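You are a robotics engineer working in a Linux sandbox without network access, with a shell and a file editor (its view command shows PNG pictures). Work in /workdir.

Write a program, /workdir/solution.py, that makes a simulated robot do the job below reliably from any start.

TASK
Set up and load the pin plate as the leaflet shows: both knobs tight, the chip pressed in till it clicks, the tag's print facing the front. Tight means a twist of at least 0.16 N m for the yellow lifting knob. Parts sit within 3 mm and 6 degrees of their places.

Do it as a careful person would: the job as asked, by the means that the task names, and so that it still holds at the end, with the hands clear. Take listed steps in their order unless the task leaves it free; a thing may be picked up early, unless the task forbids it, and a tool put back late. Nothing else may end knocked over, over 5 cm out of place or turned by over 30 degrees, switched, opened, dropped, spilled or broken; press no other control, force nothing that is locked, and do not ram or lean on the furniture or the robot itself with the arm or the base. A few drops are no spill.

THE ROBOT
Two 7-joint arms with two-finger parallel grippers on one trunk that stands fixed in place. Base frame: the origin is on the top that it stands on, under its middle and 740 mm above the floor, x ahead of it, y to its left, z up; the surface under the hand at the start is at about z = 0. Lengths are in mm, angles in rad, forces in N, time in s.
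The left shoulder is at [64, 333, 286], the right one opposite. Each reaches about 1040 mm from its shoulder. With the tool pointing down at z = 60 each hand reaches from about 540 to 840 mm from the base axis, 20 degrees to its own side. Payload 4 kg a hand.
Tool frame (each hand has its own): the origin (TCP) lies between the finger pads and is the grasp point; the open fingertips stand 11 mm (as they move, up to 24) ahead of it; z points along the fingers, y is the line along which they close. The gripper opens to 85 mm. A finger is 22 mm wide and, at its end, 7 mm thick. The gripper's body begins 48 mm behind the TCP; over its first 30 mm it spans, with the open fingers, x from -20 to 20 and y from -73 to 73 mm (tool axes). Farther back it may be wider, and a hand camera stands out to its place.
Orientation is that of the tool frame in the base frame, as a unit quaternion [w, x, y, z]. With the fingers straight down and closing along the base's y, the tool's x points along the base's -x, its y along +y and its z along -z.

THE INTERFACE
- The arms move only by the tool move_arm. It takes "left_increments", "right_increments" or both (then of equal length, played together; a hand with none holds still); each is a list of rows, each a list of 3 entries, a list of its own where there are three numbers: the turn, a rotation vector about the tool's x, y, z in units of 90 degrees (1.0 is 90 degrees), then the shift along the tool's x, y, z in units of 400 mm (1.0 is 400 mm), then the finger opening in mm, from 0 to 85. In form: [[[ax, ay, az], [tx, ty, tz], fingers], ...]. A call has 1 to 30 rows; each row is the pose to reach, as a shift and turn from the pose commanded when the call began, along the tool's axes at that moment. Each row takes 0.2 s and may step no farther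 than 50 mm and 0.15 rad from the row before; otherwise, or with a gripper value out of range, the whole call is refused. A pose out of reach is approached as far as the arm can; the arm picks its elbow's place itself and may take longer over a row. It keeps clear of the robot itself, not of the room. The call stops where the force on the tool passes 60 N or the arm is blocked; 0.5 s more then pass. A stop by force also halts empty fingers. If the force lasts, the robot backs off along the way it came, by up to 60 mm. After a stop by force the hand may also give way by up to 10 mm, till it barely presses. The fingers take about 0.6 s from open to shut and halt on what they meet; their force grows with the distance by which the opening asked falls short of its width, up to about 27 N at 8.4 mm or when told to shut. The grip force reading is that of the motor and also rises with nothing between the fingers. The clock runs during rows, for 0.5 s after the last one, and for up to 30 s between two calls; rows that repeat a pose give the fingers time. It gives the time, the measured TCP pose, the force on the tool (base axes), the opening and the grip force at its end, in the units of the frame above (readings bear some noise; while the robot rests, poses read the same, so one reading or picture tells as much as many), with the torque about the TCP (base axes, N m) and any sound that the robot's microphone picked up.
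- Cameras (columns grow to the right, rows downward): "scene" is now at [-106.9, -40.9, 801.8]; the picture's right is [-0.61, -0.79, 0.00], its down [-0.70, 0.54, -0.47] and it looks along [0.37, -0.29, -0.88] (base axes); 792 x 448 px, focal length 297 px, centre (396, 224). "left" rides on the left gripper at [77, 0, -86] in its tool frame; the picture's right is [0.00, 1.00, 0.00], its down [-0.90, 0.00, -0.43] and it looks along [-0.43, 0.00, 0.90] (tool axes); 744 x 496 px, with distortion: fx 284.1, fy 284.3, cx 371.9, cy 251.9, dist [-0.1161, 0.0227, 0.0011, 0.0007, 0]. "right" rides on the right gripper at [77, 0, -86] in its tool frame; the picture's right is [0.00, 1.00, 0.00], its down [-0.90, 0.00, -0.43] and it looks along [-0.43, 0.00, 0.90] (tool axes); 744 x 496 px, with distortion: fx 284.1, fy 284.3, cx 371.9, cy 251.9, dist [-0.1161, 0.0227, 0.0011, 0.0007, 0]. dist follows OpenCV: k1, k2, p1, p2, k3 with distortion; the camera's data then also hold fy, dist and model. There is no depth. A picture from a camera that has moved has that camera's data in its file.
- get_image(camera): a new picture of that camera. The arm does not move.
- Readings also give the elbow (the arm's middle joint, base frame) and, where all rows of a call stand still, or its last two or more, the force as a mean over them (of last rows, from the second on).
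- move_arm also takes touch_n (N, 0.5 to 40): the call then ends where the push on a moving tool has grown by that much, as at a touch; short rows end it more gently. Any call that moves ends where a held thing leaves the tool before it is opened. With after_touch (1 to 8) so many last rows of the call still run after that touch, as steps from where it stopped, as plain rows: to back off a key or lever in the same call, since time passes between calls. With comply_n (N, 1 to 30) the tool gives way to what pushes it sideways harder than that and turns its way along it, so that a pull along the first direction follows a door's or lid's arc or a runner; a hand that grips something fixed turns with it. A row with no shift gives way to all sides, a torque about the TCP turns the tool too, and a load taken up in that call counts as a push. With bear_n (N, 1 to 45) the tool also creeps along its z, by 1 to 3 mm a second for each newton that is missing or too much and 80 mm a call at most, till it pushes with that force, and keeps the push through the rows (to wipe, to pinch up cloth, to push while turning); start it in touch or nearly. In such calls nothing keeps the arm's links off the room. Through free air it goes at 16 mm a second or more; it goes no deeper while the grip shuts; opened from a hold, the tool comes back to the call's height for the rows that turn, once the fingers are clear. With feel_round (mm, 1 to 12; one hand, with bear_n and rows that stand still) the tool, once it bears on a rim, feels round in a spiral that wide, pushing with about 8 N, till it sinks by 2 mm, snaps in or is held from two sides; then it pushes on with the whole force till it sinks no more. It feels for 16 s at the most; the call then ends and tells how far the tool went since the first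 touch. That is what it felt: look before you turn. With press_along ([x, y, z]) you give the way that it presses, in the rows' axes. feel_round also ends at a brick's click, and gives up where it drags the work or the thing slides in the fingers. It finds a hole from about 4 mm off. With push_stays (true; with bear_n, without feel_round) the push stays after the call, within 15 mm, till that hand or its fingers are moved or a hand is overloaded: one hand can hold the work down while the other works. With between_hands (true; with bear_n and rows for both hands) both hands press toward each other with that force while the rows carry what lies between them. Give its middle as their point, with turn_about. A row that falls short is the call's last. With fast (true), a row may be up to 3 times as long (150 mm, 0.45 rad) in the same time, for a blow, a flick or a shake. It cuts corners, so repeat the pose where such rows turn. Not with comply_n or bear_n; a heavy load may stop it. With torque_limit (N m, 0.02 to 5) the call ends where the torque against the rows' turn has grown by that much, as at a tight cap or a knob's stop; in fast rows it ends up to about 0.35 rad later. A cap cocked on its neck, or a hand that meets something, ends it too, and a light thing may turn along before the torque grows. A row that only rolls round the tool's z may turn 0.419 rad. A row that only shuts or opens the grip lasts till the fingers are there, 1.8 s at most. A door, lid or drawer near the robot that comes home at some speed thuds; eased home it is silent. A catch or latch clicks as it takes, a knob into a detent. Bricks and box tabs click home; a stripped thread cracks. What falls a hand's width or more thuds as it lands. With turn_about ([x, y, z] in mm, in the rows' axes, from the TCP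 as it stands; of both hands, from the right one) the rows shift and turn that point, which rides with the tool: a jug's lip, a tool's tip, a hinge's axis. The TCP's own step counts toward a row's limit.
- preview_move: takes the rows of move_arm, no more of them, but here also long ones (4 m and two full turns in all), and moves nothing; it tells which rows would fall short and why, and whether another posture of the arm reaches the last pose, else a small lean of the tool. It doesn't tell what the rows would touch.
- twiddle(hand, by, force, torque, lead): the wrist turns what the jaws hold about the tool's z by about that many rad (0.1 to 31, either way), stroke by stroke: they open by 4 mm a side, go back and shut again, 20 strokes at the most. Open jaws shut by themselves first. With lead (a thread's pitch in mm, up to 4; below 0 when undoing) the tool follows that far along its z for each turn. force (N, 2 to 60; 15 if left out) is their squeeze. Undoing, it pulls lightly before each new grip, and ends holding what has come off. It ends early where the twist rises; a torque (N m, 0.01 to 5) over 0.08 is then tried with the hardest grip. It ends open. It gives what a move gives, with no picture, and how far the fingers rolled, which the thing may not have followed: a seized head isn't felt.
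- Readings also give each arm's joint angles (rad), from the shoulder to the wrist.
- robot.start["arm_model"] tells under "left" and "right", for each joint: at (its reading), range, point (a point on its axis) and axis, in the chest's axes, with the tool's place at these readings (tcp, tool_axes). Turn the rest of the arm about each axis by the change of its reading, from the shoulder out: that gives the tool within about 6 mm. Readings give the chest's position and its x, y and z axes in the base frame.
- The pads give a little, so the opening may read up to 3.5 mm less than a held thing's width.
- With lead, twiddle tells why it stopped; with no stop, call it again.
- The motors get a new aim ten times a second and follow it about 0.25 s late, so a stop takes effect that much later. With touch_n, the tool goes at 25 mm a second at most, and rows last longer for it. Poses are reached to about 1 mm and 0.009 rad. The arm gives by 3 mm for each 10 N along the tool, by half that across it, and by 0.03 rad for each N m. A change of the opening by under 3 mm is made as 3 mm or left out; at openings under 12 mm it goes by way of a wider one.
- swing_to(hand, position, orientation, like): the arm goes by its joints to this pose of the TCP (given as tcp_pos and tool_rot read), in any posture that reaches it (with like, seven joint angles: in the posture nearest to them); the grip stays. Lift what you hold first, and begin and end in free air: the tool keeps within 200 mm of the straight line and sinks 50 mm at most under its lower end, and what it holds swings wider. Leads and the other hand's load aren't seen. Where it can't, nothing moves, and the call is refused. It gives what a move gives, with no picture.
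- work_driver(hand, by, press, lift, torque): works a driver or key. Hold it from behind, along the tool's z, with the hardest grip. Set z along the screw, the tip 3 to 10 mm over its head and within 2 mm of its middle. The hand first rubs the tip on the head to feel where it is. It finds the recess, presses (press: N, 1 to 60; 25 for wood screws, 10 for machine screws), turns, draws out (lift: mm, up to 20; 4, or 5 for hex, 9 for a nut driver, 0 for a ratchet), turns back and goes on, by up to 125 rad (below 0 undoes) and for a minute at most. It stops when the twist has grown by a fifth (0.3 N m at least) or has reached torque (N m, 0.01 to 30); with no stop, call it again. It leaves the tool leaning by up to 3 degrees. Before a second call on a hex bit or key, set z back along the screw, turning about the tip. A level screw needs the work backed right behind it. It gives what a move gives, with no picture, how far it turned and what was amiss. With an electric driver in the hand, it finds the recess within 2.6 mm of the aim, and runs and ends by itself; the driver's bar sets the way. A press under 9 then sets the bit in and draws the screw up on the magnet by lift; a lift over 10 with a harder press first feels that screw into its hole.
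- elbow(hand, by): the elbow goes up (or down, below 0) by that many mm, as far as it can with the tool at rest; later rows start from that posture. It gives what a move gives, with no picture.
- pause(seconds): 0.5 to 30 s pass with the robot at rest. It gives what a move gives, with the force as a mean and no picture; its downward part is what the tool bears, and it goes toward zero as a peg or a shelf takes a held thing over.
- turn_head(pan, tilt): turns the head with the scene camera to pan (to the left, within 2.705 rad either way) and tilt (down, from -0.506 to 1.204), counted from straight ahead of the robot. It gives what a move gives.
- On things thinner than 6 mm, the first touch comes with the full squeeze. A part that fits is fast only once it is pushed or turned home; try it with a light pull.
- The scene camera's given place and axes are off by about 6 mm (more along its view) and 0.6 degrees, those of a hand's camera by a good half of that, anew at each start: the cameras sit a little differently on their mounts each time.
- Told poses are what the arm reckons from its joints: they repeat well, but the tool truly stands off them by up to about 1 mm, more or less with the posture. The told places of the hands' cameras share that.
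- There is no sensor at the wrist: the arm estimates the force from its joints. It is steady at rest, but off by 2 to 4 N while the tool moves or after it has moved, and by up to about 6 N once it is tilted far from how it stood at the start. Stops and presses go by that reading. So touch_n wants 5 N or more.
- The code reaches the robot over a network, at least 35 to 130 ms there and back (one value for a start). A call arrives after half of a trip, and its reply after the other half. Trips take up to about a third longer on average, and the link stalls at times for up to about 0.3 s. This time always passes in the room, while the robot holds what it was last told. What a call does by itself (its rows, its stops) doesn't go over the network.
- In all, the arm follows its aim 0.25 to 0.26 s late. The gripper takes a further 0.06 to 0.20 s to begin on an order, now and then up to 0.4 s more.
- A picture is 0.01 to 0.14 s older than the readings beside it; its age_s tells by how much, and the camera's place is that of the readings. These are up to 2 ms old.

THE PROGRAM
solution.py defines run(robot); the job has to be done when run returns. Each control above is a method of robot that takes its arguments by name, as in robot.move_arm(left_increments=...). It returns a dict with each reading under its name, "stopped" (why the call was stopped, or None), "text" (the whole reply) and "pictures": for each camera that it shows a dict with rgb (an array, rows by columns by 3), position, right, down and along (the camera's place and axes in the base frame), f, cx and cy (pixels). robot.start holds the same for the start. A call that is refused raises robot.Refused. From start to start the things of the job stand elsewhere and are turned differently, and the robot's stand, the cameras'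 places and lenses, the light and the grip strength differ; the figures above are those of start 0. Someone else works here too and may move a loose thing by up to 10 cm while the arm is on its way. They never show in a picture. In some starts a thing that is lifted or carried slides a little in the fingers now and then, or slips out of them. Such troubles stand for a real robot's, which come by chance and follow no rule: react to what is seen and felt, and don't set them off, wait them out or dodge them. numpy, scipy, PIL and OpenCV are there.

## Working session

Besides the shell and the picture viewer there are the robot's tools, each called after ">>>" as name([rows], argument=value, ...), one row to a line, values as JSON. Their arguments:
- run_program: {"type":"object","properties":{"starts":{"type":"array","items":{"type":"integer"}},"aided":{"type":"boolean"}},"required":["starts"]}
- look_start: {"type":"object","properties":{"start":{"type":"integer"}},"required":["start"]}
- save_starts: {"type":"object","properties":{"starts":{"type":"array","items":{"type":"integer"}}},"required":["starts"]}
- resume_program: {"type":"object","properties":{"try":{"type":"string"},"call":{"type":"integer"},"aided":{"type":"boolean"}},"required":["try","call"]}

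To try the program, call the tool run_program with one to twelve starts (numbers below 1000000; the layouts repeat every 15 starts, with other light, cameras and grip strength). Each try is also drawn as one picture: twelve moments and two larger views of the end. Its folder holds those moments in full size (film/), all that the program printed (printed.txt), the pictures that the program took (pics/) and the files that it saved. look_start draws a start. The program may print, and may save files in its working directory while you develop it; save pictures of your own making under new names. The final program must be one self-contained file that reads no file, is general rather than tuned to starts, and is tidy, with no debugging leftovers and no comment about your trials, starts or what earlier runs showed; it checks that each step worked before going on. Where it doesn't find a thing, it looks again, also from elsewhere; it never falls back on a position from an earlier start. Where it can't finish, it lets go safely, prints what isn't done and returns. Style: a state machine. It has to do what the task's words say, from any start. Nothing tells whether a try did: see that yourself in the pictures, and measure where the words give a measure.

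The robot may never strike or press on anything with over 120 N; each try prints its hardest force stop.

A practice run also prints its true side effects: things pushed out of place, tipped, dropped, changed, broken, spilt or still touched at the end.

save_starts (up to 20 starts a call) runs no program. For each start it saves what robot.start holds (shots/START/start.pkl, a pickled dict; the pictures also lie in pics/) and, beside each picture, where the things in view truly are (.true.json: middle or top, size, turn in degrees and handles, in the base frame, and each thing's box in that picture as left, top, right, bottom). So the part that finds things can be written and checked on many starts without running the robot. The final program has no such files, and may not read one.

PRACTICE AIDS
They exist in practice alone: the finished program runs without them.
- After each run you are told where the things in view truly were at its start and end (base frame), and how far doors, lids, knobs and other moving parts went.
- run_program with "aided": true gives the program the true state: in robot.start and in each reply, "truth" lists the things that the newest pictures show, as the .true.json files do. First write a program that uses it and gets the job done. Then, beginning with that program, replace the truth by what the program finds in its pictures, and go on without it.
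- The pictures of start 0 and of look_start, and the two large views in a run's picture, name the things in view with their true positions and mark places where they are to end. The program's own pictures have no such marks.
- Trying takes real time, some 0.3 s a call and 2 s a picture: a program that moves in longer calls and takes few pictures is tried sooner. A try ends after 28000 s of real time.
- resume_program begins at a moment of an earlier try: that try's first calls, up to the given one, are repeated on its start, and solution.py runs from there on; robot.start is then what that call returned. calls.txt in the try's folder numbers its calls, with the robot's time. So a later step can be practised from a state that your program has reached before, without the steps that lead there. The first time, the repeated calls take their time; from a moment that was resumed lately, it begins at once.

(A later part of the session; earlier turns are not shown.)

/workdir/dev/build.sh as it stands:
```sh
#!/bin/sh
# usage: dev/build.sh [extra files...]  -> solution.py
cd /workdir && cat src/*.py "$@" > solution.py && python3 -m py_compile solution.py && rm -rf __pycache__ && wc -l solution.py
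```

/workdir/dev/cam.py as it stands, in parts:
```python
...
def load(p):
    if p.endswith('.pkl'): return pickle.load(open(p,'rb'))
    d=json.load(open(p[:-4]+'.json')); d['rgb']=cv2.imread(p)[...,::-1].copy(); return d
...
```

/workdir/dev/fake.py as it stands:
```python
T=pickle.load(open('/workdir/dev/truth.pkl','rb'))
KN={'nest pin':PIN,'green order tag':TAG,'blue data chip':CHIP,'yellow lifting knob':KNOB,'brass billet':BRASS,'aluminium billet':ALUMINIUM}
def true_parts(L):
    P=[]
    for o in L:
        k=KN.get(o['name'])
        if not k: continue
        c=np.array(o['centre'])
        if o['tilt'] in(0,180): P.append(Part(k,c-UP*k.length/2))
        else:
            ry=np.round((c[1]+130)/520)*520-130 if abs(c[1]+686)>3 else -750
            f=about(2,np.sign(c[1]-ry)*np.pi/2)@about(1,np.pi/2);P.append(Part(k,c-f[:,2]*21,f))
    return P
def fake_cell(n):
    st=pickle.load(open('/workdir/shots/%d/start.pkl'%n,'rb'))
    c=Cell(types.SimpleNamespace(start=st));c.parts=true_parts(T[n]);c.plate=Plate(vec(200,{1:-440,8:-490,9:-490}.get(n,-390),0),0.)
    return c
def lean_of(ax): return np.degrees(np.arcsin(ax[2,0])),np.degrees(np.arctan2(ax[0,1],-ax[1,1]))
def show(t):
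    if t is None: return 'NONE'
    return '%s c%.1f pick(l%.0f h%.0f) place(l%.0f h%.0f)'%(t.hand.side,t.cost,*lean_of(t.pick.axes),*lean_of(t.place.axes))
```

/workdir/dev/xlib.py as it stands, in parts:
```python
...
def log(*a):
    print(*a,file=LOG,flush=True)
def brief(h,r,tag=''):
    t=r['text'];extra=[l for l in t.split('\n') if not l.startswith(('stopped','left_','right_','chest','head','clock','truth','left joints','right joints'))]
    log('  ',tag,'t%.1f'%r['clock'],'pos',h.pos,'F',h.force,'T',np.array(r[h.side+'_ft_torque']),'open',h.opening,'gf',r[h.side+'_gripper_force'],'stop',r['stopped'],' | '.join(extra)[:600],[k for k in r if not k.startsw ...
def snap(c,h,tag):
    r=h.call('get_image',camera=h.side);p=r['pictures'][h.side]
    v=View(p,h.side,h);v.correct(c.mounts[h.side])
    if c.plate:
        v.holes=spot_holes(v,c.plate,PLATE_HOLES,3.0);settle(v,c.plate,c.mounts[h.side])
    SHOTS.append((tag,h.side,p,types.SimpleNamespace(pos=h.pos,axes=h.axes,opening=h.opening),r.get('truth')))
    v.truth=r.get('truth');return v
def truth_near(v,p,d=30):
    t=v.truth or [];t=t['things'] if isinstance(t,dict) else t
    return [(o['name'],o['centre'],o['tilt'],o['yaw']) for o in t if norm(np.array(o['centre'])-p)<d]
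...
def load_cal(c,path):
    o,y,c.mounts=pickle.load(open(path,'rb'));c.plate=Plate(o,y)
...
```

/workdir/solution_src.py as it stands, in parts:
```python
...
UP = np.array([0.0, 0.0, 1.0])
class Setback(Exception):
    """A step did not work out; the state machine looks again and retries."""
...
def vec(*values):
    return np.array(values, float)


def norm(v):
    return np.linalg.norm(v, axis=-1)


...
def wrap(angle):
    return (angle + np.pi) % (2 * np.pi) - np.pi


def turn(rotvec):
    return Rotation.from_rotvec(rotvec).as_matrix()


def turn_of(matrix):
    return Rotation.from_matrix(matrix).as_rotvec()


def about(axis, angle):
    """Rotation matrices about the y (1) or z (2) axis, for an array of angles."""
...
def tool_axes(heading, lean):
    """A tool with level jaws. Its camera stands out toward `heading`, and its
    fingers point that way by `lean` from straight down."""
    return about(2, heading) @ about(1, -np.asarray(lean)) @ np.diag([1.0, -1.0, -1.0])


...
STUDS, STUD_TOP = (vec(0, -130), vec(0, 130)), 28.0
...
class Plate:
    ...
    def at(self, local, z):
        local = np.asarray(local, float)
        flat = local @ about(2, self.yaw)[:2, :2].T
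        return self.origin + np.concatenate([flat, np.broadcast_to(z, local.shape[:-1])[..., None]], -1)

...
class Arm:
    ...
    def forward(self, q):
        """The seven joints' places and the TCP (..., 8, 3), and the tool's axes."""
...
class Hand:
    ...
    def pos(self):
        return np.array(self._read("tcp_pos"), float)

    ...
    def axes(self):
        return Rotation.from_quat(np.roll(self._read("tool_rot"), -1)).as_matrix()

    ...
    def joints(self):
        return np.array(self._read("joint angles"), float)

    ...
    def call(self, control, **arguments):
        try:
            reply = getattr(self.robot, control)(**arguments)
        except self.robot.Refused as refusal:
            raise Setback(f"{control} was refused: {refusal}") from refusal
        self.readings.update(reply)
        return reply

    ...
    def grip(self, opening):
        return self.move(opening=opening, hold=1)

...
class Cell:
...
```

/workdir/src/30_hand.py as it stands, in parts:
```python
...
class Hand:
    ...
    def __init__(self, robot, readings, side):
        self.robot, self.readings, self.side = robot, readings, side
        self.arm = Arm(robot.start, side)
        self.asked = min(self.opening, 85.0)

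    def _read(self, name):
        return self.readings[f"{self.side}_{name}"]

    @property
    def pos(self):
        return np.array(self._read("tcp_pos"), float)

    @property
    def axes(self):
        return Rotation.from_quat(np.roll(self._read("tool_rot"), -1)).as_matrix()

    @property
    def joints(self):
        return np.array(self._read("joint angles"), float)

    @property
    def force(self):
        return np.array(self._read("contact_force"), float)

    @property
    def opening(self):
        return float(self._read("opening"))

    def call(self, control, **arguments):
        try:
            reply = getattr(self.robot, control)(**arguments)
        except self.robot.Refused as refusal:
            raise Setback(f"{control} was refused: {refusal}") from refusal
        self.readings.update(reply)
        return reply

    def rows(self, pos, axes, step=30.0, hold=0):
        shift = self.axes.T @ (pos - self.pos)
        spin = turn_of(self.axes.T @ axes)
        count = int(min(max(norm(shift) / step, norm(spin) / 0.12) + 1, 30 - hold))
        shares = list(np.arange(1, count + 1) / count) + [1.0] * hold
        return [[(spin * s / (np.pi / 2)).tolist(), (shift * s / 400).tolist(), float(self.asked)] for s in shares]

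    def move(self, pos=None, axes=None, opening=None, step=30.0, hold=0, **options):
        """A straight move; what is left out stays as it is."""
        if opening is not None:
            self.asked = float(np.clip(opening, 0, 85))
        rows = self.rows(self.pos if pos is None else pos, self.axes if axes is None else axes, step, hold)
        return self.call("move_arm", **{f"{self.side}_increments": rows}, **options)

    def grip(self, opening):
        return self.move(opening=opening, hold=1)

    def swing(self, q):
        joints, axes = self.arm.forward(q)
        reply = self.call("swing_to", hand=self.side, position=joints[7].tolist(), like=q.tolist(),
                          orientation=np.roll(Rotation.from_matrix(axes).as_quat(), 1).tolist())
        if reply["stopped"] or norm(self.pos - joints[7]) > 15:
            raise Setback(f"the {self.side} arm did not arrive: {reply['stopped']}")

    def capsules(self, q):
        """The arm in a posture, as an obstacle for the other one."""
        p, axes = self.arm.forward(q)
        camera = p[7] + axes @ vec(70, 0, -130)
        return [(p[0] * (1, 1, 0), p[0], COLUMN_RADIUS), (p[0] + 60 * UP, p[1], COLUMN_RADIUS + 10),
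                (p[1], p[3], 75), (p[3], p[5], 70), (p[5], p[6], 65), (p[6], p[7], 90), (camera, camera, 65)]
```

View /workdir/pics/m.png

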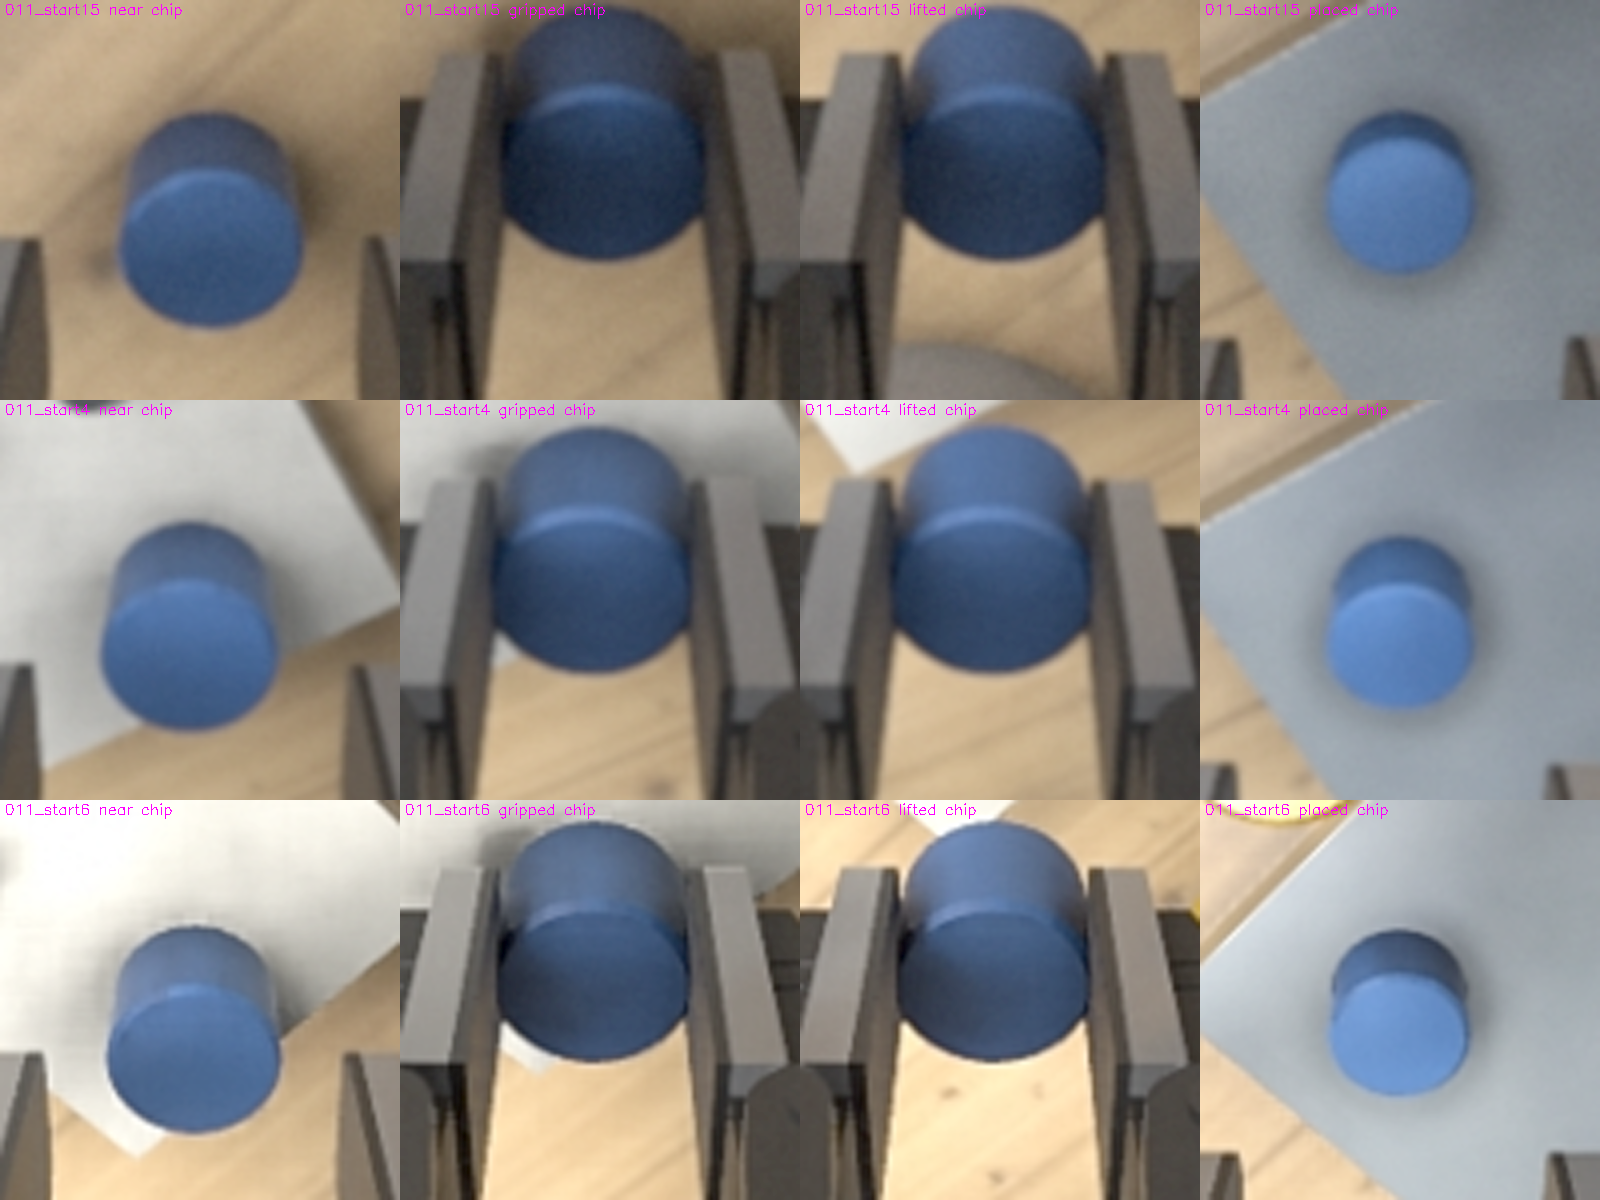

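```bash
cd /workdir && grep -n -B4 -m1 twiddle runs/011_start4/calls.txt; grep -n -B4 -m1 twiddle runs/011_start6/calls.txt;  grep -n -B3 twiddle runs/011_start15/calls.txt | tail -14
cat >> dev/xlib.py <<'E'
def resumed(robot,run,n):
    st=pickle.load(open('/workdir/shots/%d/start.pkl'%n,'rb'))
    log('start keys',[k for k in robot.start])
    for k,v in st.items(): robot.start.setdefault(k,v)
    c=Cell(robot);load_cal(c,'/workdir/runs/%s/cal.pkl'%run);c.parts=true_parts(T[n]);return c
E
cat > dev/x3.py <<'E'
def roll(h,angle,target,step=0.4,**kw):
    n=int(abs(angle)/step)+1;sh=h.axes.T@(target-h.pos)
    tilt=h.axes.T@np.cross(h.axes[:,2],-UP)
    rows=[[(turn_of(turn(tilt*s)@about(2,angle*s))/(np.pi/2)).tolist(),(sh*s/400).tolist(),h.asked] for s in np.arange(1,n+1)/n]
    return h.call('move_arm',**{h.side+'_increments':rows},**kw)
def run(robot):
  try:
    c=resumed(robot,'011_start4',4);h=c.hands['left'];h.asked=0.
    r=h.call('pause',seconds=.5);brief(h,r,'start');log(h.joints)
    centre=c.plate.at(STUDS[1],0)+vec(-.4,.2,0);z=h.pos[2]
    for k in range(9):
        a=min(2.9-h.joints[6]*h.arm.sign[6]*1,5.8) if 0 else None
        j=h.joints[6];sgn=h.arm.sign[6]
        a=2.85-sgn*j
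        h.asked=0.
        r=roll(h,a,centre+UP*(z-a/6.283*1.25-.5),torque_limit=0.2);brief(h,r,'stroke %.2f'%a);did=sgn*(h.joints[6]-j);log('   did',did,h.joints)
        z-=did/6.283*1.25
        v=snap(c,h,'stroke');log('   truth',truth_near(v,centre+40*UP))
        if r['stopped']: break
        brief(h,h.grip(38),'open')
        r=roll(h,-(2.85+sgn*h.joints[6]),centre+UP*z);brief(h,r,'back')
        brief(h,h.grip(0),'shut')
    for lim in(.2,.3,.4,.6):
        brief(h,h.call('pause',seconds=.5),'held')
        brief(h,h.grip(38),'open')
        r=roll(h,-np.pi/2,centre+UP*z);brief(h,r,'back')
        brief(h,h.grip(0),'shut');j=h.joints[6]
        r=roll(h,1.2,centre+UP*z,step=.06,torque_limit=lim);brief(h,r,'tighten %.1f'%lim);log('   did',h.joints[6]-j)
        v=snap(c,h,'stroke');log('   truth',truth_near(v,centre+40*UP))
  finally: pickle.dump(SHOTS,open('shots.pkl','wb'))
E
dev/build.sh dev/xlib.py dev/fake.py dev/x3.py
```

```text
66-66 102.0 s move_arm
67-67 102.0 s get_image
68-68 103.5 s move_arm
69-69 103.5 s get_image
70:70 169.1 s twiddle
65-65 102.7 s move_arm
66-66 102.7 s get_image
67-67 104.3 s move_arm
68-68 104.4 s get_image
69:69 167.5 s twiddle
68-68 106.5 s move_arm
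69-69 106.6 s get_image
70:70 170.6 s twiddle
71-71 170.7 s get_image
72:72 251.2 s twiddle
--
118-118 327.5 s get_image
119-119 328.9 s move_arm
120-120 328.9 s get_image
121:121 399.1 s twiddle
122-122 399.2 s get_image
123:123 462.5 s twiddle
124-124 462.6 s get_image
125:125 532.7 s twiddle
984 solution.py
```

>>> resume_program(try="runs/011_start4", call=69, aided=true)

```text
start 4: the program ran to its end; ended at 148 s after 27 calls; force stops 0; side effects: nest knob1 is still touched; picture: runs/012_start4/film.png
truly, at the start (base frame, mm): nest pin middle [286.0, -668.0, 25.0], turned 90.0 degrees; nest pin middle [286.0, -632.0, 25.0], turned 90.0 degrees; nest pin middle [250.0, -668.0, 25.0], turned 90.0 degrees; nest pin middle [286.0, -148.0, 25.0], turned 90.0 degrees; nest pin middle [286.0, -112.0, 25.0], turned 90.0 degrees; nest pin middle [250.0, -148.0, 25.0], turned 90.0 degrees; nest pin middle [250.0, -632.0, 25.0], turned 90.0 degrees; nest pin middle [214.0, -668.0, 25.0], turned 90.0 degrees; nest pin middle [214.0, -632.0, 25.0], turned 90.0 degrees; nest pin middle [250.0, -112.0, 25.0], turned 90.0 degrees; nest pin middle [214.0, -148.0, 25.0], turned 90.0 degrees; nest pin middle [214.0, -112.0, 25.0], turned 90.0 degrees; brass billet middle [279.0, -774.0, 30.0], turned 66.0 degrees; aluminium billet middle [357.0, -246.0, 30.0], turned -49.0 degrees; aluminium billet middle [363.0, -687.0, 30.0], turned -43.0 degrees; brass billet middle [332.0, -57.0, 30.0], turned -56.0 degrees
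truly, at the end (base frame, mm): nest pin middle [286.0, -668.0, 25.0], turned 90.0 degrees; nest pin middle [286.0, -632.0, 25.0], turned 90.0 degrees; nest pin middle [250.0, -668.0, 25.0], turned 90.0 degrees; nest pin middle [286.0, -148.0, 25.0], turned 90.0 degrees; nest pin middle [286.0, -112.0, 25.0], turned 90.0 degrees; nest pin middle [250.0, -148.0, 25.0], turned 90.0 degrees; nest pin middle [250.0, -632.0, 25.0], turned 90.0 degrees; nest pin middle [214.0, -668.0, 25.0], turned 90.0 degrees; nest pin middle [214.0, -632.0, 25.0], turned 90.0 degrees; nest pin middle [250.0, -112.0, 25.0], turned 90.0 degrees; nest pin middle [214.0, -148.0, 25.0], turned 90.0 degrees; brass billet middle [279.0, -774.0, 30.0], turned 66.0 degrees; aluminium billet middle [357.0, -246.0, 30.0], turned -49.0 degrees; aluminium billet middle [363.0, -687.0, 30.0], turned -43.0 degrees; brass billet middle [332.0, -57.0, 30.0], turned -56.0 degrees; green order tag middle [170.0, -650.0, 27.0], turned 90.0 degrees
```

```bash
cd /workdir && cat > dev/lg.sh <<'E'
#!/bin/sh
sed 's/; the commanded pose now lies.*got//; s/; the commanded pose is now the measured one//; s/stop None  \[\]//; s/the force on the tool changed by as much as was asked/TOUCH/' "$@" | cut -c1-330
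E
chmod +x dev/lg.sh; dev/lg.sh $(ls -d runs/012*)/log.txt
```

```text
start keys ['stopped', 'text', 'clock', 'left_tcp_pos', 'left_tool_rot', 'left_contact_force', 'left_ft_torque', 'left_opening', 'left_gripper_force', 'left_joint angles', 'left_elbow', 'right_tcp_pos', 'right_tool_rot', 'right_contact_force', 'right_ft_torque', 'right_opening', 'right_gripper_force', 'right_joint angles', 'righ
   start t104.6 pos [ 199.6 -259.6   59.2] F [4.2 0.1 0.8] T [ 0.16  0.5  -0.07] open 30.5 gf 24.0 
[ 1.34  0.94  0.01  1.19 -0.01  1.02 -1.59]
   stroke 4.44 t106.2 pos [ 199.6 -259.9   59.1] F [2.4 0.  0.4] T [0.14 0.37 0.04] open 30.5 gf 23.6 stop stopped in row 2 (left hand): the torque grew by the amount asked  []
   did 0.44100000000000006 [ 1.26  0.95 -0.15  1.18  0.15  1.02 -1.15]
   truth []
   held t107.3 pos [ 199.6 -259.9   59.1] F [ 1.6 -0.6  0.4] T [0.16 0.37 0.04] open 30.5 gf 23.3 
   open t108.4 pos [ 199.5 -259.9   59.1] F [ 1.3 -0.3  0.4] T [0.02 0.31 0.1 ] open 38.0 gf 0.1 
   back t110.1 pos [ 198.5 -260.3   59. ] F [ 0.2 -0.8 -0.5] T [0.15 0.25 0.1 ] open 38.0 gf 0.0 
   shut t111.4 pos [ 199.  -260.2   58.5] F [-0.4  0.3  0. ] T [0.22 0.3  0.06] open 30.0 gf 23.2 
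   tighten 0.2 t117.7 pos [ 198.7 -260.    58.3] F [ 0.9 -2.  -3.1] T [ 0.06  0.32 -0.14] open 30.0 gf 23.6 
   did 1.0850000000000002
   truth []
   held t118.8 pos [ 198.7 -260.    58.3] F [ 0.7 -1.9 -3.8] T [ 0.08  0.31 -0.17] open 30.0 gf 23.7 
   open t120.7 pos [ 198.7 -260.    59.3] F [ 0.8 -1.7 -1.1] T [0.13 0.41 0.15] open 38.8 gf 0.0 
   back t122.8 pos [ 199.4 -260.5   58.9] F [ 0.2 -0.1 -0.8] T [0.08 0.18 0.  ] open 38.8 gf 0.0 
   shut t124.1 pos [ 199.  -260.5   58.7] F [-1.1 -0.5  0. ] T [0.04 0.29 0.05] open 30.5 gf 24.0 
   tighten 0.3 t128.8 pos [ 198.6 -260.    58.1] F [-3.5 -2.2 -1.7] T [-0.06  0.31 -0.04] open 30.5 gf 23.8 
   did 1.129
   truth []
   held t130.0 pos [ 198.6 -260.    58.1] F [-3.4 -2.2 -2. ] T [-0.05  0.29 -0.07] open 30.0 gf 23.8 
   open t131.3 pos [ 200.2 -259.9   59. ] F [-0.6 -1.5 -1.9] T [ 0.13  0.01 -0.07] open 38.8 gf 0.0 
   back t133.4 pos [ 198.5 -260.    58.5] F [ 0.5 -1.5  1.6] T [ 0.18  0.41 -0.14] open 38.8 gf 0.0 
   shut t134.8 pos [ 198.8 -259.9   58.7] F [ 1.2 -0.9  2.4] T [ 0.24  0.3  -0.16] open 30.5 gf 23.3 
   tighten 0.4 t138.3 pos [ 198.9 -259.9   58.6] F [ 0.2  0.1 -0.6] T [-0.13  0.12  0.08] open 30.5 gf 24.1 stop stopped in row 11 (left hand): the torque grew by the amount asked  []
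   did 0.5380000000000003
   truth []
   held t139.4 pos [ 198.9 -259.9   58.6] F [ 0.3 -0.1 -0.8] T [-0.12  0.13  0.09] open 30.5 gf 23.8 
   open t140.6 pos [ 198.9 -259.8   58.5] F [ 0.3 -0.3 -0.8] T [-0.09  0.13  0.11] open 38.0 gf 0.1 
   back t142.3 pos [ 199.6 -260.    58.9] F [ 0.1 -1.4 -2.2] T [ 0.02  0.19 -0.11] open 38.0 gf 0.0 stop None left hand out of reach, approached as far as the arm can: row 3 (row 3: the arm would meet the robot's body; short by 0.0 mm and 0.332 rad) []
   shut t143.7 pos [ 199.1 -260.4   59.1] F [-1.5 -2.9 -1.3] T [-0.05  0.23 -0.06] open 29.2 gf 23.8 
   tighten 0.6 t148.4 pos [ 199.  -260.4   58.9] F [-2.1 -4.3  0.1] T [ 0.16  0.2  -0.06] open 29.2 gf 23.6 
   did 1.119
   truth []
```

```bash
cd /workdir && cat > dev/x3.py <<'E'
def roll(h,angle,target,step=0.4,preview=False,**kw):
    n=int(abs(angle)/step)+1;sh=h.axes.T@(target-h.pos)
    tilt=h.axes.T@np.cross(h.axes[:,2],-UP)
    rows=[[(turn_of(turn(tilt*s)@about(2,angle*s))/(np.pi/2)).tolist(),(sh*s/400).tolist(),h.asked] for s in np.arange(1,n+1)/n]
    if preview: return h.robot.preview_move(**{h.side+'_increments':rows})
    return h.call('move_arm',**{h.side+'_increments':rows},**kw)
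def head(h): return np.arctan2(h.axes[1,0],h.axes[0,0])
def run(robot):
  try:
    c=resumed(robot,'011_start4',4);h=c.hands['left'];h.asked=0.
    r=h.call('pause',seconds=.5);brief(h,r,'start');log(h.joints,np.degrees(head(h)))
    centre=c.plate.at(STUDS[1],0)+vec(-.4,.2,0);z=h.pos[2]
    p=roll(h,6,h.pos,preview=True);log({k:v for k,v in p.items() if k!='pictures'})
    p=roll(h,-3,h.pos,preview=True);log(p['text'])
    h0=head(h)
    def look():
        v=snap(c,h,'stroke');log('   truth',truth_near(v,centre+40*UP))
    for k in range(14):
        a=np.pi;h0=head(h)
        r=roll(h,a,centre+UP*(z-a/6.283*1.25),torque_limit=0.6);brief(h,r,'stroke %.2f'%a);did=(h0-head(h)+.3)%(2*np.pi)-.3;log('   did',did,h.joints)
        z-=did/6.283*1.25
        if r['stopped']: brief(h,h.call('pause',seconds=.5),'held')
        brief(h,h.grip(40),'open');look()
        back=np.round(did/(np.pi/4))*np.pi/4
        r=roll(h,-max(back,np.pi/4),centre+UP*z)
        brief(h,h.grip(0),'shut')
        if z<54 and did<1.5: break
    for k in range(14):
        h0=head(h);r=roll(h,.1,centre+UP*z);brief(h,r,'step');log('   did',wrap(h0-head(h)))
    brief(h,h.grip(40),'open');look()
  finally: pickle.dump(SHOTS,open('shots.pkl','wb'))
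E
dev/build.sh dev/xlib.py dev/fake.py dev/x3.py
```

```text
985 solution.py
```

>>> resume_program(try="runs/011_start4", call=69, aided=true)

```text
start 4: the program ran to its end; ended at 225 s after 80 calls; force stops 0; side effects: none; picture: runs/013_start4/film.png
truly, at the start (base frame, mm): nest pin middle [286.0, -668.0, 25.0], turned 90.0 degrees; nest pin middle [286.0, -632.0, 25.0], turned 90.0 degrees; nest pin middle [250.0, -668.0, 25.0], turned 90.0 degrees; nest pin middle [286.0, -148.0, 25.0], turned 90.0 degrees; nest pin middle [286.0, -112.0, 25.0], turned 90.0 degrees; nest pin middle [250.0, -148.0, 25.0], turned 90.0 degrees; nest pin middle [250.0, -632.0, 25.0], turned 90.0 degrees; nest pin middle [214.0, -668.0, 25.0], turned 90.0 degrees; nest pin middle [214.0, -632.0, 25.0], turned 90.0 degrees; nest pin middle [250.0, -112.0, 25.0], turned 90.0 degrees; nest pin middle [214.0, -148.0, 25.0], turned 90.0 degrees; nest pin middle [214.0, -112.0, 25.0], turned 90.0 degrees; brass billet middle [279.0, -774.0, 30.0], turned 66.0 degrees; aluminium billet middle [357.0, -246.0, 30.0], turned -49.0 degrees; aluminium billet middle [363.0, -687.0, 30.0], turned -43.0 degrees; brass billet middle [332.0, -57.0, 30.0], turned -56.0 degrees
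truly, at the end (base frame, mm): nest pin middle [286.0, -668.0, 25.0], turned 90.0 degrees; nest pin middle [286.0, -632.0, 25.0], turned 90.0 degrees; nest pin middle [250.0, -668.0, 25.0], turned 90.0 degrees; nest pin middle [286.0, -148.0, 25.0], turned 90.0 degrees; nest pin middle [286.0, -112.0, 25.0], turned 90.0 degrees; nest pin middle [250.0, -148.0, 25.0], turned 90.0 degrees; nest pin middle [250.0, -632.0, 25.0], turned 90.0 degrees; nest pin middle [214.0, -668.0, 25.0], turned 90.0 degrees; nest pin middle [214.0, -632.0, 25.0], turned 90.0 degrees; nest pin middle [250.0, -112.0, 25.0], turned 90.0 degrees; nest pin middle [214.0, -148.0, 25.0], turned 90.0 degrees; nest pin middle [214.0, -112.0, 25.0], turned 90.0 degrees; brass billet middle [279.0, -774.0, 30.0], turned 66.0 degrees; aluminium billet middle [357.0, -246.0, 30.0], turned -49.0 degrees; aluminium billet middle [363.0, -687.0, 30.0], turned -43.0 degrees; brass billet middle [332.0, -57.0, 30.0], turned -56.0 degrees
```

```bash
cd /workdir && sed 's/; the commanded pose is now the measured one//; s/stop None  \[\]//' $(ls -d runs/013*)/log.txt | cut -c1-900 | tail -n +2
```

```text
   start t104.6 pos [ 199.5 -259.8   59.4] F [4.  0.4 1. ] T [ 0.14  0.46 -0.09] open 30.5 gf 23.8 
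[ 1.34  0.94  0.01  1.19 -0.01  1.02 -1.59] 14.818353426724054
{'stopped': None, 'text': "left hand would fall short: row 9, 10, 11 (row 9: the arm would meet the robot's body; short by 0.0 mm and 0.838 rad; another posture of the arm reaches the last pose)", 'left hand would fall short': "row 9, 10, 11 (row 9: the arm would meet the robot's body; short by 0.0 mm and 0.838 rad; another posture of the arm reaches the last pose)", 'truth': [{'name': 'nest pin', 'centre': [286.0, -668.0, 25.0], 'size': [12.0, 12.0, 42.0], 'yaw': 90.0, 'tilt': 0, 'foot_top_z': [4.0, 46.0]}, {'name': 'nest pin', 'centre': [286.0, -632.0, 25.0], 'size': [12.0, 12.0, 42.0], 'yaw': 90.0, 'tilt': 0, 'foot_top_z': [4.0, 46.0]}, {'name': 'nest pin', 'centre': [250.0, -668.0, 25.0], 'size': [12.0, 12.0, 42.0], 'yaw': 90.0, 'tilt': 0, 'foot_top_z': [4.0, 46.0]}, {'name': 'nest pin', 'centre': [286.0, -148.0, 25.0], 'size': [12.0, 12.0, 42.0], 'yaw': 90.0, 'tilt': 0, 'foot_top_z'
left hand would fall short: row 6, 7, 8 (row 6: the arm would meet the robot's body; short by 0.0 mm and 0.192 rad; another posture of the arm reaches the last pose)
   stroke 3.14 t108.0 pos [ 198.8 -259.8   58.8] F [2.7 4.2 3.2] T [0.11 0.33 0.13] open 30.5 gf 23.2 
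   did 3.1455555052901927 [ 0.9   1.23 -1.16  1.17  1.09  1.35  0.94]
   open t110.0 pos [ 198.7 -259.8   58.8] F [ 1.  -0.4  0.4] T [0.05 0.34 0.18] open 40.0 gf 0.0 
   truth []
   shut t114.0 pos [ 198.1 -260.4   58.8] F [-0.7  1.8  1.6] T [0.07 0.21 0.08] open 30.5 gf 23.6 
   stroke 3.14 t116.8 pos [ 200.  -259.6   58.6] F [1.5 2.7 4.3] T [ 0.36  0.32 -0.02] open 30.5 gf 23.7 
   did 3.1393449060435032 [ 0.9   1.23 -1.16  1.17  1.09  1.35  0.94]
   open t118.5 pos [ 200.  -259.6   58.6] F [ 1.5 -0.8  0. ] T [ 0.16  0.42 -0.01] open 40.0 gf 0.1 
   truth []
   shut t122.6 pos [ 197.6 -260.4   57. ] F [0.6 1.5 1.8] T [ 0.34  0.52 -0.05] open 30.0 gf 23.8 
   stroke 3.14 t125.4 pos [ 200.6 -259.5   56.3] F [-0.8  2.3  0.3] T [ 0.24 -0.02  0.08] open 30.0 gf 23.7 
   did 3.1353841938586178 [ 0.9   1.23 -1.15  1.16  1.08  1.35  0.95]
   open t126.5 pos [ 200.2 -260.3   56.5] F [-0.3 -0.8 -0.9] T [ 0.23  0.25 -0.12] open 39.5 gf 0.1 
   truth []
   shut t130.7 pos [ 199.2 -260.1   57.8] F [-0.9  1.3  1.5] T [0.27 0.22 0.03] open 30.5 gf 24.2 
   stroke 3.14 t133.6 pos [ 198.9 -260.    57.5] F [-2.   7.6  5.5] T [0.35 0.24 0.07] open 30.5 gf 23.6 
   did 3.1514955452617506 [ 0.9   1.23 -1.16  1.17  1.09  1.35  0.95]
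   open t135.8 pos [ 198.9 -260.    57.5] F [-0.5 -1.   2.1] T [ 0.    0.1  -0.01] open 40.0 gf 0.0 
   truth []
   shut t140.1 pos [ 198.7 -260.1   54.7] F [-1.4  1.6 -0.5] T [ 0.16  0.13 -0.04] open 30.0 gf 23.5 
   stroke 3.14 t142.9 pos [ 199.8 -259.9   54.4] F [-3.6  4.5 -0.3] T [0.06 0.01 0.18] open 30.0 gf 23.4 
   did 3.1455585407500197 [ 0.9   1.24 -1.16  1.17  1.1   1.35  0.94]
   open t145.1 pos [ 199.8 -259.9   54.4] F [-2.3 -0.1 -0.1] T [ 0.08 -0.18 -0.02] open 39.5 gf 0.0 
   truth []
   shut t149.3 pos [ 198.8 -260.    58.2] F [-1.9  1.5  1.6] T [0.17 0.12 0.14] open 30.5 gf 23.8 
   stroke 3.14 t152.2 pos [ 199.5 -259.9   58.2] F [-0.4  5.9  7.8] T [0.18 0.25 0.01] open 30.5 gf 23.9 
   did 3.141597284554168 [ 0.9   1.23 -1.16  1.17  1.09  1.35  0.94]
   open t154.1 pos [ 199.5 -259.9   58.1] F [ 0.9 -0.5 -0.1] T [0.   0.3  0.01] open 40.0 gf 0.1 
   truth []
   shut t158.3 pos [ 198.6 -260.2   51.4] F [-0.8  1.5  3.4] T [0.23 0.21 0.1 ] open 30.0 gf 23.4 
   stroke 3.14 t161.3 pos [ 199.5 -259.9   51.1] F [-1.6  2.2 -5.8] T [0.03 0.04 0.11] open 30.0 gf 23.4 
   did 3.145558896118055 [ 1.01  1.08 -0.75  1.18  0.73  1.14  1.1 ]
   open t163.3 pos [ 199.5 -259.9   51.2] F [ 0.  -0.9  0.5] T [ 0.17  0.26 -0.11] open 40.8 gf 0.0 
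   truth []
   shut t167.7 pos [ 198.9 -260.    58.7] F [-0.6  1.4 -0.2] T [ 0.26  0.15 -0.14] open 30.5 gf 24.1 
   stroke 3.14 t171.2 pos [ 199.6 -259.9   58.4] F [0.4 4.4 6.8] T [0.28 0.36 0.12] open 30.5 gf 23.4 
   did 3.1396033545812445 [ 0.99  1.09 -0.82  1.18  0.78  1.18  1.07]
   open t172.8 pos [ 199.6 -259.8   58.3] F [ 1.3 -1.7 -0.9] T [0.17 0.45 0.13] open 40.0 gf 0.1 
   truth []
   shut t177.2 pos [ 198.3 -260.3   49.8] F [-1.4  4.7  0.6] T [ 0.09  0.28 -0.14] open 30.0 gf 23.4 
   stroke 3.14 t180.2 pos [ 200.  -259.6   49.6] F [ 0.4  3.5 -5.4] T [ 0.04  0.05 -0.05] open 30.0 gf 23.2 
   did 3.1458321667362106 [ 0.99  1.1  -0.81  1.18  0.79  1.16  1.07]
   open t181.8 pos [ 200.  -259.7   49.7] F [0.5 0.4 1.3] T [0.02 0.17 0.05] open 40.8 gf 0.0 
   truth []
   shut t186.4 pos [ 198.7 -260.3   57.1] F [-1.2  4.4  1.6] T [ 0.21  0.13 -0.01] open 30.5 gf 23.9 
   stroke 3.14 t189.7 pos [ 199.6 -259.7   56.7] F [-1.2  6.6  8.1] T [ 0.34 -0.08  0.02] open 30.5 gf 23.3 
   did 3.141599134672438 [ 0.99  1.09 -0.81  1.17  0.78  1.18  1.07]
   open t191.4 pos [ 199.6 -259.7   56.6] F [-0.5 -0.1  0. ] T [ 0.16  0.01 -0.01] open 40.0 gf 0.0 
   truth []
   shut t195.8 pos [ 198.7 -260.1   48.7] F [-0.3  3.5  2.9] T [0.49 0.47 0.  ] open 30.0 gf 23.6 
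   stroke 3.14 t199.9 pos [ 196.4 -260.7   50.7] F [-7.4  4.6 -2.5] T [ 0.31 -0.09  0.39] open 30.0 gf 23.6 
   did 3.1274492175992563 [ 0.96  1.14 -0.9   1.17  0.86  1.21  1.02]
   open t201.9 pos [ 196.4 -260.7   50.8] F [-0.9 -0.7 -1.2] T [ 0.1  -0.12 -0.09] open 40.5 gf 0.1 
   truth []
   shut t204.1 pos [ 196.3 -260.6   50.8] F [-1.6 -0.8 -0.8] T [ 0.1   0.1  -0.01] open 30.0 gf 23.2 
   stroke 3.14 t205.6 pos [ 197.4 -259.6   51. ] F [ 0.8 -0.6 -1.3] T [ 0.04  0.26 -0.36] open 30.0 gf 24.4 stop stopped in row 2 (left hand): the torque grew by the amount asked  []
   did 0.5093178949373189 [ 0.93  1.18 -1.    1.18  0.96  1.26  1.47]
   held t206.6 pos [ 197.4 -259.6   51. ] F [ 1.7 -1.  -1.3] T [ 0.01  0.25 -0.41] open 30.0 gf 23.6 
   open t207.8 pos [ 197.1 -259.5   51. ] F [ 0.3 -1.2 -1.5] T [ 0.15  0.24 -0.1 ] open 40.5 gf 0.1 
   truth []
   shut t210.3 pos [ 198.7 -259.9   51.7] F [ 1.4 -1.7  1.3] T [-0.02  0.14 -0.02] open 30.0 gf 24.0 
   step t211.8 pos [ 198.9 -259.8   51.4] F [-1.  -1.9 -3.8] T [0.1  0.01 0.26] open 29.5 gf 23.4 
   did 0.09506264096709582
   step t212.5 pos [ 199.9 -259.5   51.7] F [-0.2  1.5 -4.6] T [0.19 0.14 0.4 ] open 29.2 gf 24.1 
   did 0.08593336230187187
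   step t213.2 pos [ 200.7 -259.5   51.7] F [ 1.2  4.  -5.5] T [0.23 0.13 0.65] open 30.0 gf 23.5 
   did 0.09966381513029265
   step t214.0 pos [ 200.  -259.7   51.2] F [ 1.7  3.8 -6.8] T [-0.16 -0.08  0.34] open 30.5 gf 24.5 
   did 0.10471696881079895
   step t214.7 pos [ 198.7 -260.    51. ] F [ 1.5  4.  -8.1] T [ 0.13 -0.14  0.33] open 30.5 gf 23.7 
   did 0.10234244298554085
   step t215.5 pos [ 197.2 -260.    51. ] F [ 0.2  4.8 -8. ] T [-0.12  0.06  0.22] open 30.0 gf 23.7 
   did 0.10601271905883713
   step t216.2 pos [ 196.8 -259.6   51.3] F [-2.4  4.2 -9.7] T [-0.09  0.37  0.3 ] open 29.2 gf 23.5 
   did 0.09812925342447176
   step t216.9 pos [ 197.  -259.5   51.3] F [ -4.2   6.1 -11.6] T [0.01 0.34 0.4 ] open 30.0 gf 23.2 
   did 0.09217266347598851
   step t217.7 pos [ 197.8 -259.5   51.2] F [ -5.5   4.9 -12.4] T [0.32 0.27 0.57] open 30.5 gf 24.1 
   did 0.10691440411272657
   step t218.6 pos [ 198.7 -259.7   51.2] F [ -6.1   5.9 -13.4] T [0.21 0.33 0.39] open 30.5 gf 23.7 
   did 0.1019928975379627
   step t219.4 pos [ 199.9 -260.3   51.2] F [ -5.4   5.1 -12.5] T [0.34 0.37 0.2 ] open 30.0 gf 23.9 
   did 0.10240167171624215
   step t220.2 pos [ 201.  -261.2   51.2] F [ -3.9   3.7 -14.7] T [0.06 0.32 0.4 ] open 29.2 gf 23.4 
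   did 0.09999915527823422
   step t220.9 pos [ 201.6 -261.9   51.6] F [ -1.3  -1.5 -19.8] T [ 0.   -0.02  0.66] open 29.5 gf 23.1 
   did 0.08917177381901809
   step t221.7 pos [ 201.6 -262.2   51.7] F [  0.4  -6.2 -23.4] T [-0.04  0.03  0.52] open 30.0 gf 23.7 
   did 0.0943294924238498
   open t224.6 pos [ 201.6 -262.    50.4] F [ 0.  -2.2 -0.1] T [ 0.34  0.24 -0.01] open 40.8 gf 0.0 
   truth []
```

```bash
cd /workdir && python3 - <<'E'
s=open('src/30_hand.py').read()
a=s.index('    def call(self');b=s.index('    def capsules')
s=s[:a]+'''    @property
    def twist(self):
        """The torque against turning clockwise, seen from above."""
        return float(self._read("ft_torque")[2])

    def call(self, control, **arguments):
        try:
            reply = getattr(self.robot, control)(**arguments)
        except self.robot.Refused as refusal:
            raise Setback(f"{control} was refused: {refusal}") from refusal
        self.readings.update(reply)
        return reply

    def rows(self, poses):
        pos, axes = self.aim
        return [[(turn_of(axes.T @ a) / (np.pi / 2)).tolist(), (axes.T @ (p - pos) / 400).tolist(), self.asked]
                for p, a in poses]

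    def follow(self, poses, **options):
        """Passes through tool poses, one row each."""
        reply = self.call("move_arm", **{f"{self.side}_increments": self.rows(poses)}, **options)
        pos, axes = self.aim = poses[-1]
        astray = norm(pos - self.pos) > 3 or norm(turn_of(axes.T @ self.axes)) > 0.05
        if reply["stopped"] or "bear_n" in options or astray:
            self.aim = self.pos, self.axes
        return reply

    def line(self, pos=None, axes=None, step=30.0):
        """Poses on a straight way from the present aim; what is left out stays as it is."""
        start, frame = self.aim
        shift = np.zeros(3) if pos is None else pos - start
        spin = np.zeros(3) if axes is None else turn_of(axes @ frame.T)
        count = int(min(max(norm(shift) / step, norm(spin) / 0.12) + 1, 28))
        return [(start + share * shift, turn(share * spin) @ frame) for share in np.arange(1, count + 1) / count]

    def move(self, pos=None, axes=None, step=30.0, hold=0, **options):
        poses = self.line(pos, axes, step)
        return self.follow(poses + poses[-1:] * hold, **options)

    def grip(self, opening):
        self.asked = float(np.clip(opening, 0, 85))
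        return self.move(hold=1)

    def swing(self, q):
        joints, axes = self.arm.forward(q)
        reply = self.call("swing_to", hand=self.side, position=joints[7].tolist(), like=q.tolist(),
                          orientation=np.roll(Rotation.from_matrix(axes).as_quat(), 1).tolist())
        self.aim = joints[7], axes
        if reply["stopped"] or norm(self.pos - joints[7]) > 3:
            self.aim = self.pos, self.axes
        if reply["stopped"] or norm(self.pos - joints[7]) > 15:
            raise Setback(f"the {self.side} arm did not arrive: {reply['stopped']}")

'''+s[b:]
s=s.replace('''        self.asked = min(self.opening, 85.0)
''','''        self.asked = min(self.opening, 85.0)
        self.aim = self.pos, self.axes
''')
open('src/30_hand.py','w').write(s)
E
cat > dev/x3.py <<'E'
def rollposes(h,heading,z,centre,step=.4):
    h0=h.heading;n=int(abs(heading-h0)/step)+1;p0=h.aim[0];h.heading=heading
    return [(p0+(centre+z*UP-p0)*s,tool_axes(h0+(heading-h0)*s,0.)) for s in np.arange(1,n+1)/n]
def head(h): return np.arctan2(h.axes[1,0],h.axes[0,0])
def run(robot):
  try:
    c=resumed(robot,'011_start15',0);h=c.hands['right'];h.asked=0.
    r=h.call('pause',seconds=.5);brief(h,r,'start');log(h.joints,np.degrees(head(h)));h.heading=h0=head(h)
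    centre=h.pos*(1,1,0);z=h.pos[2]
    for d in(-4.5,4.5):
        log(h.robot.preview_move(right_increments=h.rows(rollposes(h,h0+d,z,centre,.2)))['text']);h.heading=h0
    def look():
        v=snap(c,h,'stroke');log('   truth',truth_near(v,centre+40*UP))
    a=np.pi*3/4
    for k in range(20):
        z1=z-a/6.283*1.25
        r=h.follow(rollposes(h,h0-a,z1,centre),torque_limit=.55);brief(h,r,'stroke');did=(h0-head(h)+.3)%(2*np.pi)-.3;log('   did',did,h.joints);h.heading=h0-did
        z-=did/6.283*1.25
        brief(h,h.grip(40),'open');look()
        brief(h,h.follow(rollposes(h,h0,z,centre)),'back')
        brief(h,h.grip(0),'shut')
        if r['stopped'] and k>11: break
    for k in range(22):
        r=h.follow(rollposes(h,h.heading-(.03 if k<12 else .1),z,centre));brief(h,r,'step');log('   at',wrap(h0-head(h)))
    brief(h,h.grip(40),'open');look()
  finally: pickle.dump(SHOTS,open('shots.pkl','wb'))
E
dev/build.sh dev/xlib.py dev/fake.py dev/x3.py
```

```text
1002 solution.py
```

>>> resume_program(try="runs/011_start15", call=120, aided=true)

```text
start 15: the program ran to its end; ended at 500 s after 127 calls; force stops 1, the hardest at 64 N; side effects: none; picture: runs/014_start15/film.png
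truly, at the start (base frame, mm): nest pin middle [286.0, -668.0, 25.0], turned 90.0 degrees; nest pin middle [286.0, -632.0, 25.0], turned 90.0 degrees; nest pin middle [250.0, -668.0, 25.0], turned 90.0 degrees; nest pin middle [286.0, -148.0, 25.0], turned 90.0 degrees; nest pin middle [286.0, -112.0, 25.0], turned 90.0 degrees; nest pin middle [250.0, -148.0, 25.0], turned 90.0 degrees; nest pin middle [250.0, -632.0, 25.0], turned 90.0 degrees; nest pin middle [214.0, -668.0, 25.0], turned 90.0 degrees; nest pin middle [214.0, -632.0, 25.0], turned 90.0 degrees; nest pin middle [250.0, -112.0, 25.0], turned 90.0 degrees; nest pin middle [214.0, -148.0, 25.0], turned 90.0 degrees; nest pin middle [214.0, -112.0, 25.0], turned 90.0 degrees; brass billet middle [343.0, -739.0, 30.0], turned 109.0 degrees; aluminium billet middle [286.0, 40.0, 30.0], turned -28.0 degrees; aluminium billet middle [-38.0, -703.0, 30.0], turned 36.0 degrees; brass billet middle [344.0, -316.0, 30.0], turned 36.0 degrees
truly, at the end (base frame, mm): nest pin middle [250.0, -632.0, 25.0], turned 90.0 degrees; nest pin middle [214.0, -632.0, 25.0], turned 90.0 degrees; aluminium billet middle [286.0, 40.0, 30.0], turned -28.0 degrees; aluminium billet middle [-38.0, -703.0, 30.0], turned 36.0 degrees; brass billet middle [344.0, -316.0, 30.0], turned 36.0 degrees; green order tag middle [132.0, -512.0, 31.0], turned 90.0 degrees; yellow lifting knob middle [200.0, -520.0, 40.0], turned 133.0 degrees; yellow lifting knob middle [200.0, -260.0, 35.0], turned 30.0 degrees; blue data chip middle [266.0, -262.0, 23.0], turned -150.0 degrees; blue soft jaw middle [300.0, 239.0, 17.0], turned -90.0 degrees; blue soft jaw middle [220.0, 239.0, 17.0], turned -90.0 degrees; leaflet middle [-145.0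, -371.0, 133.0], turned 96.0 degrees; drive block middle [300.0, 340.0, 6.0], turned 90.0 degrees; drive block middle [220.0, 340.0, 6.0], turned 90.0 degrees; blue soft jaw middle [140.0, 239.0, 17.0], turned -90.0 degrees
```

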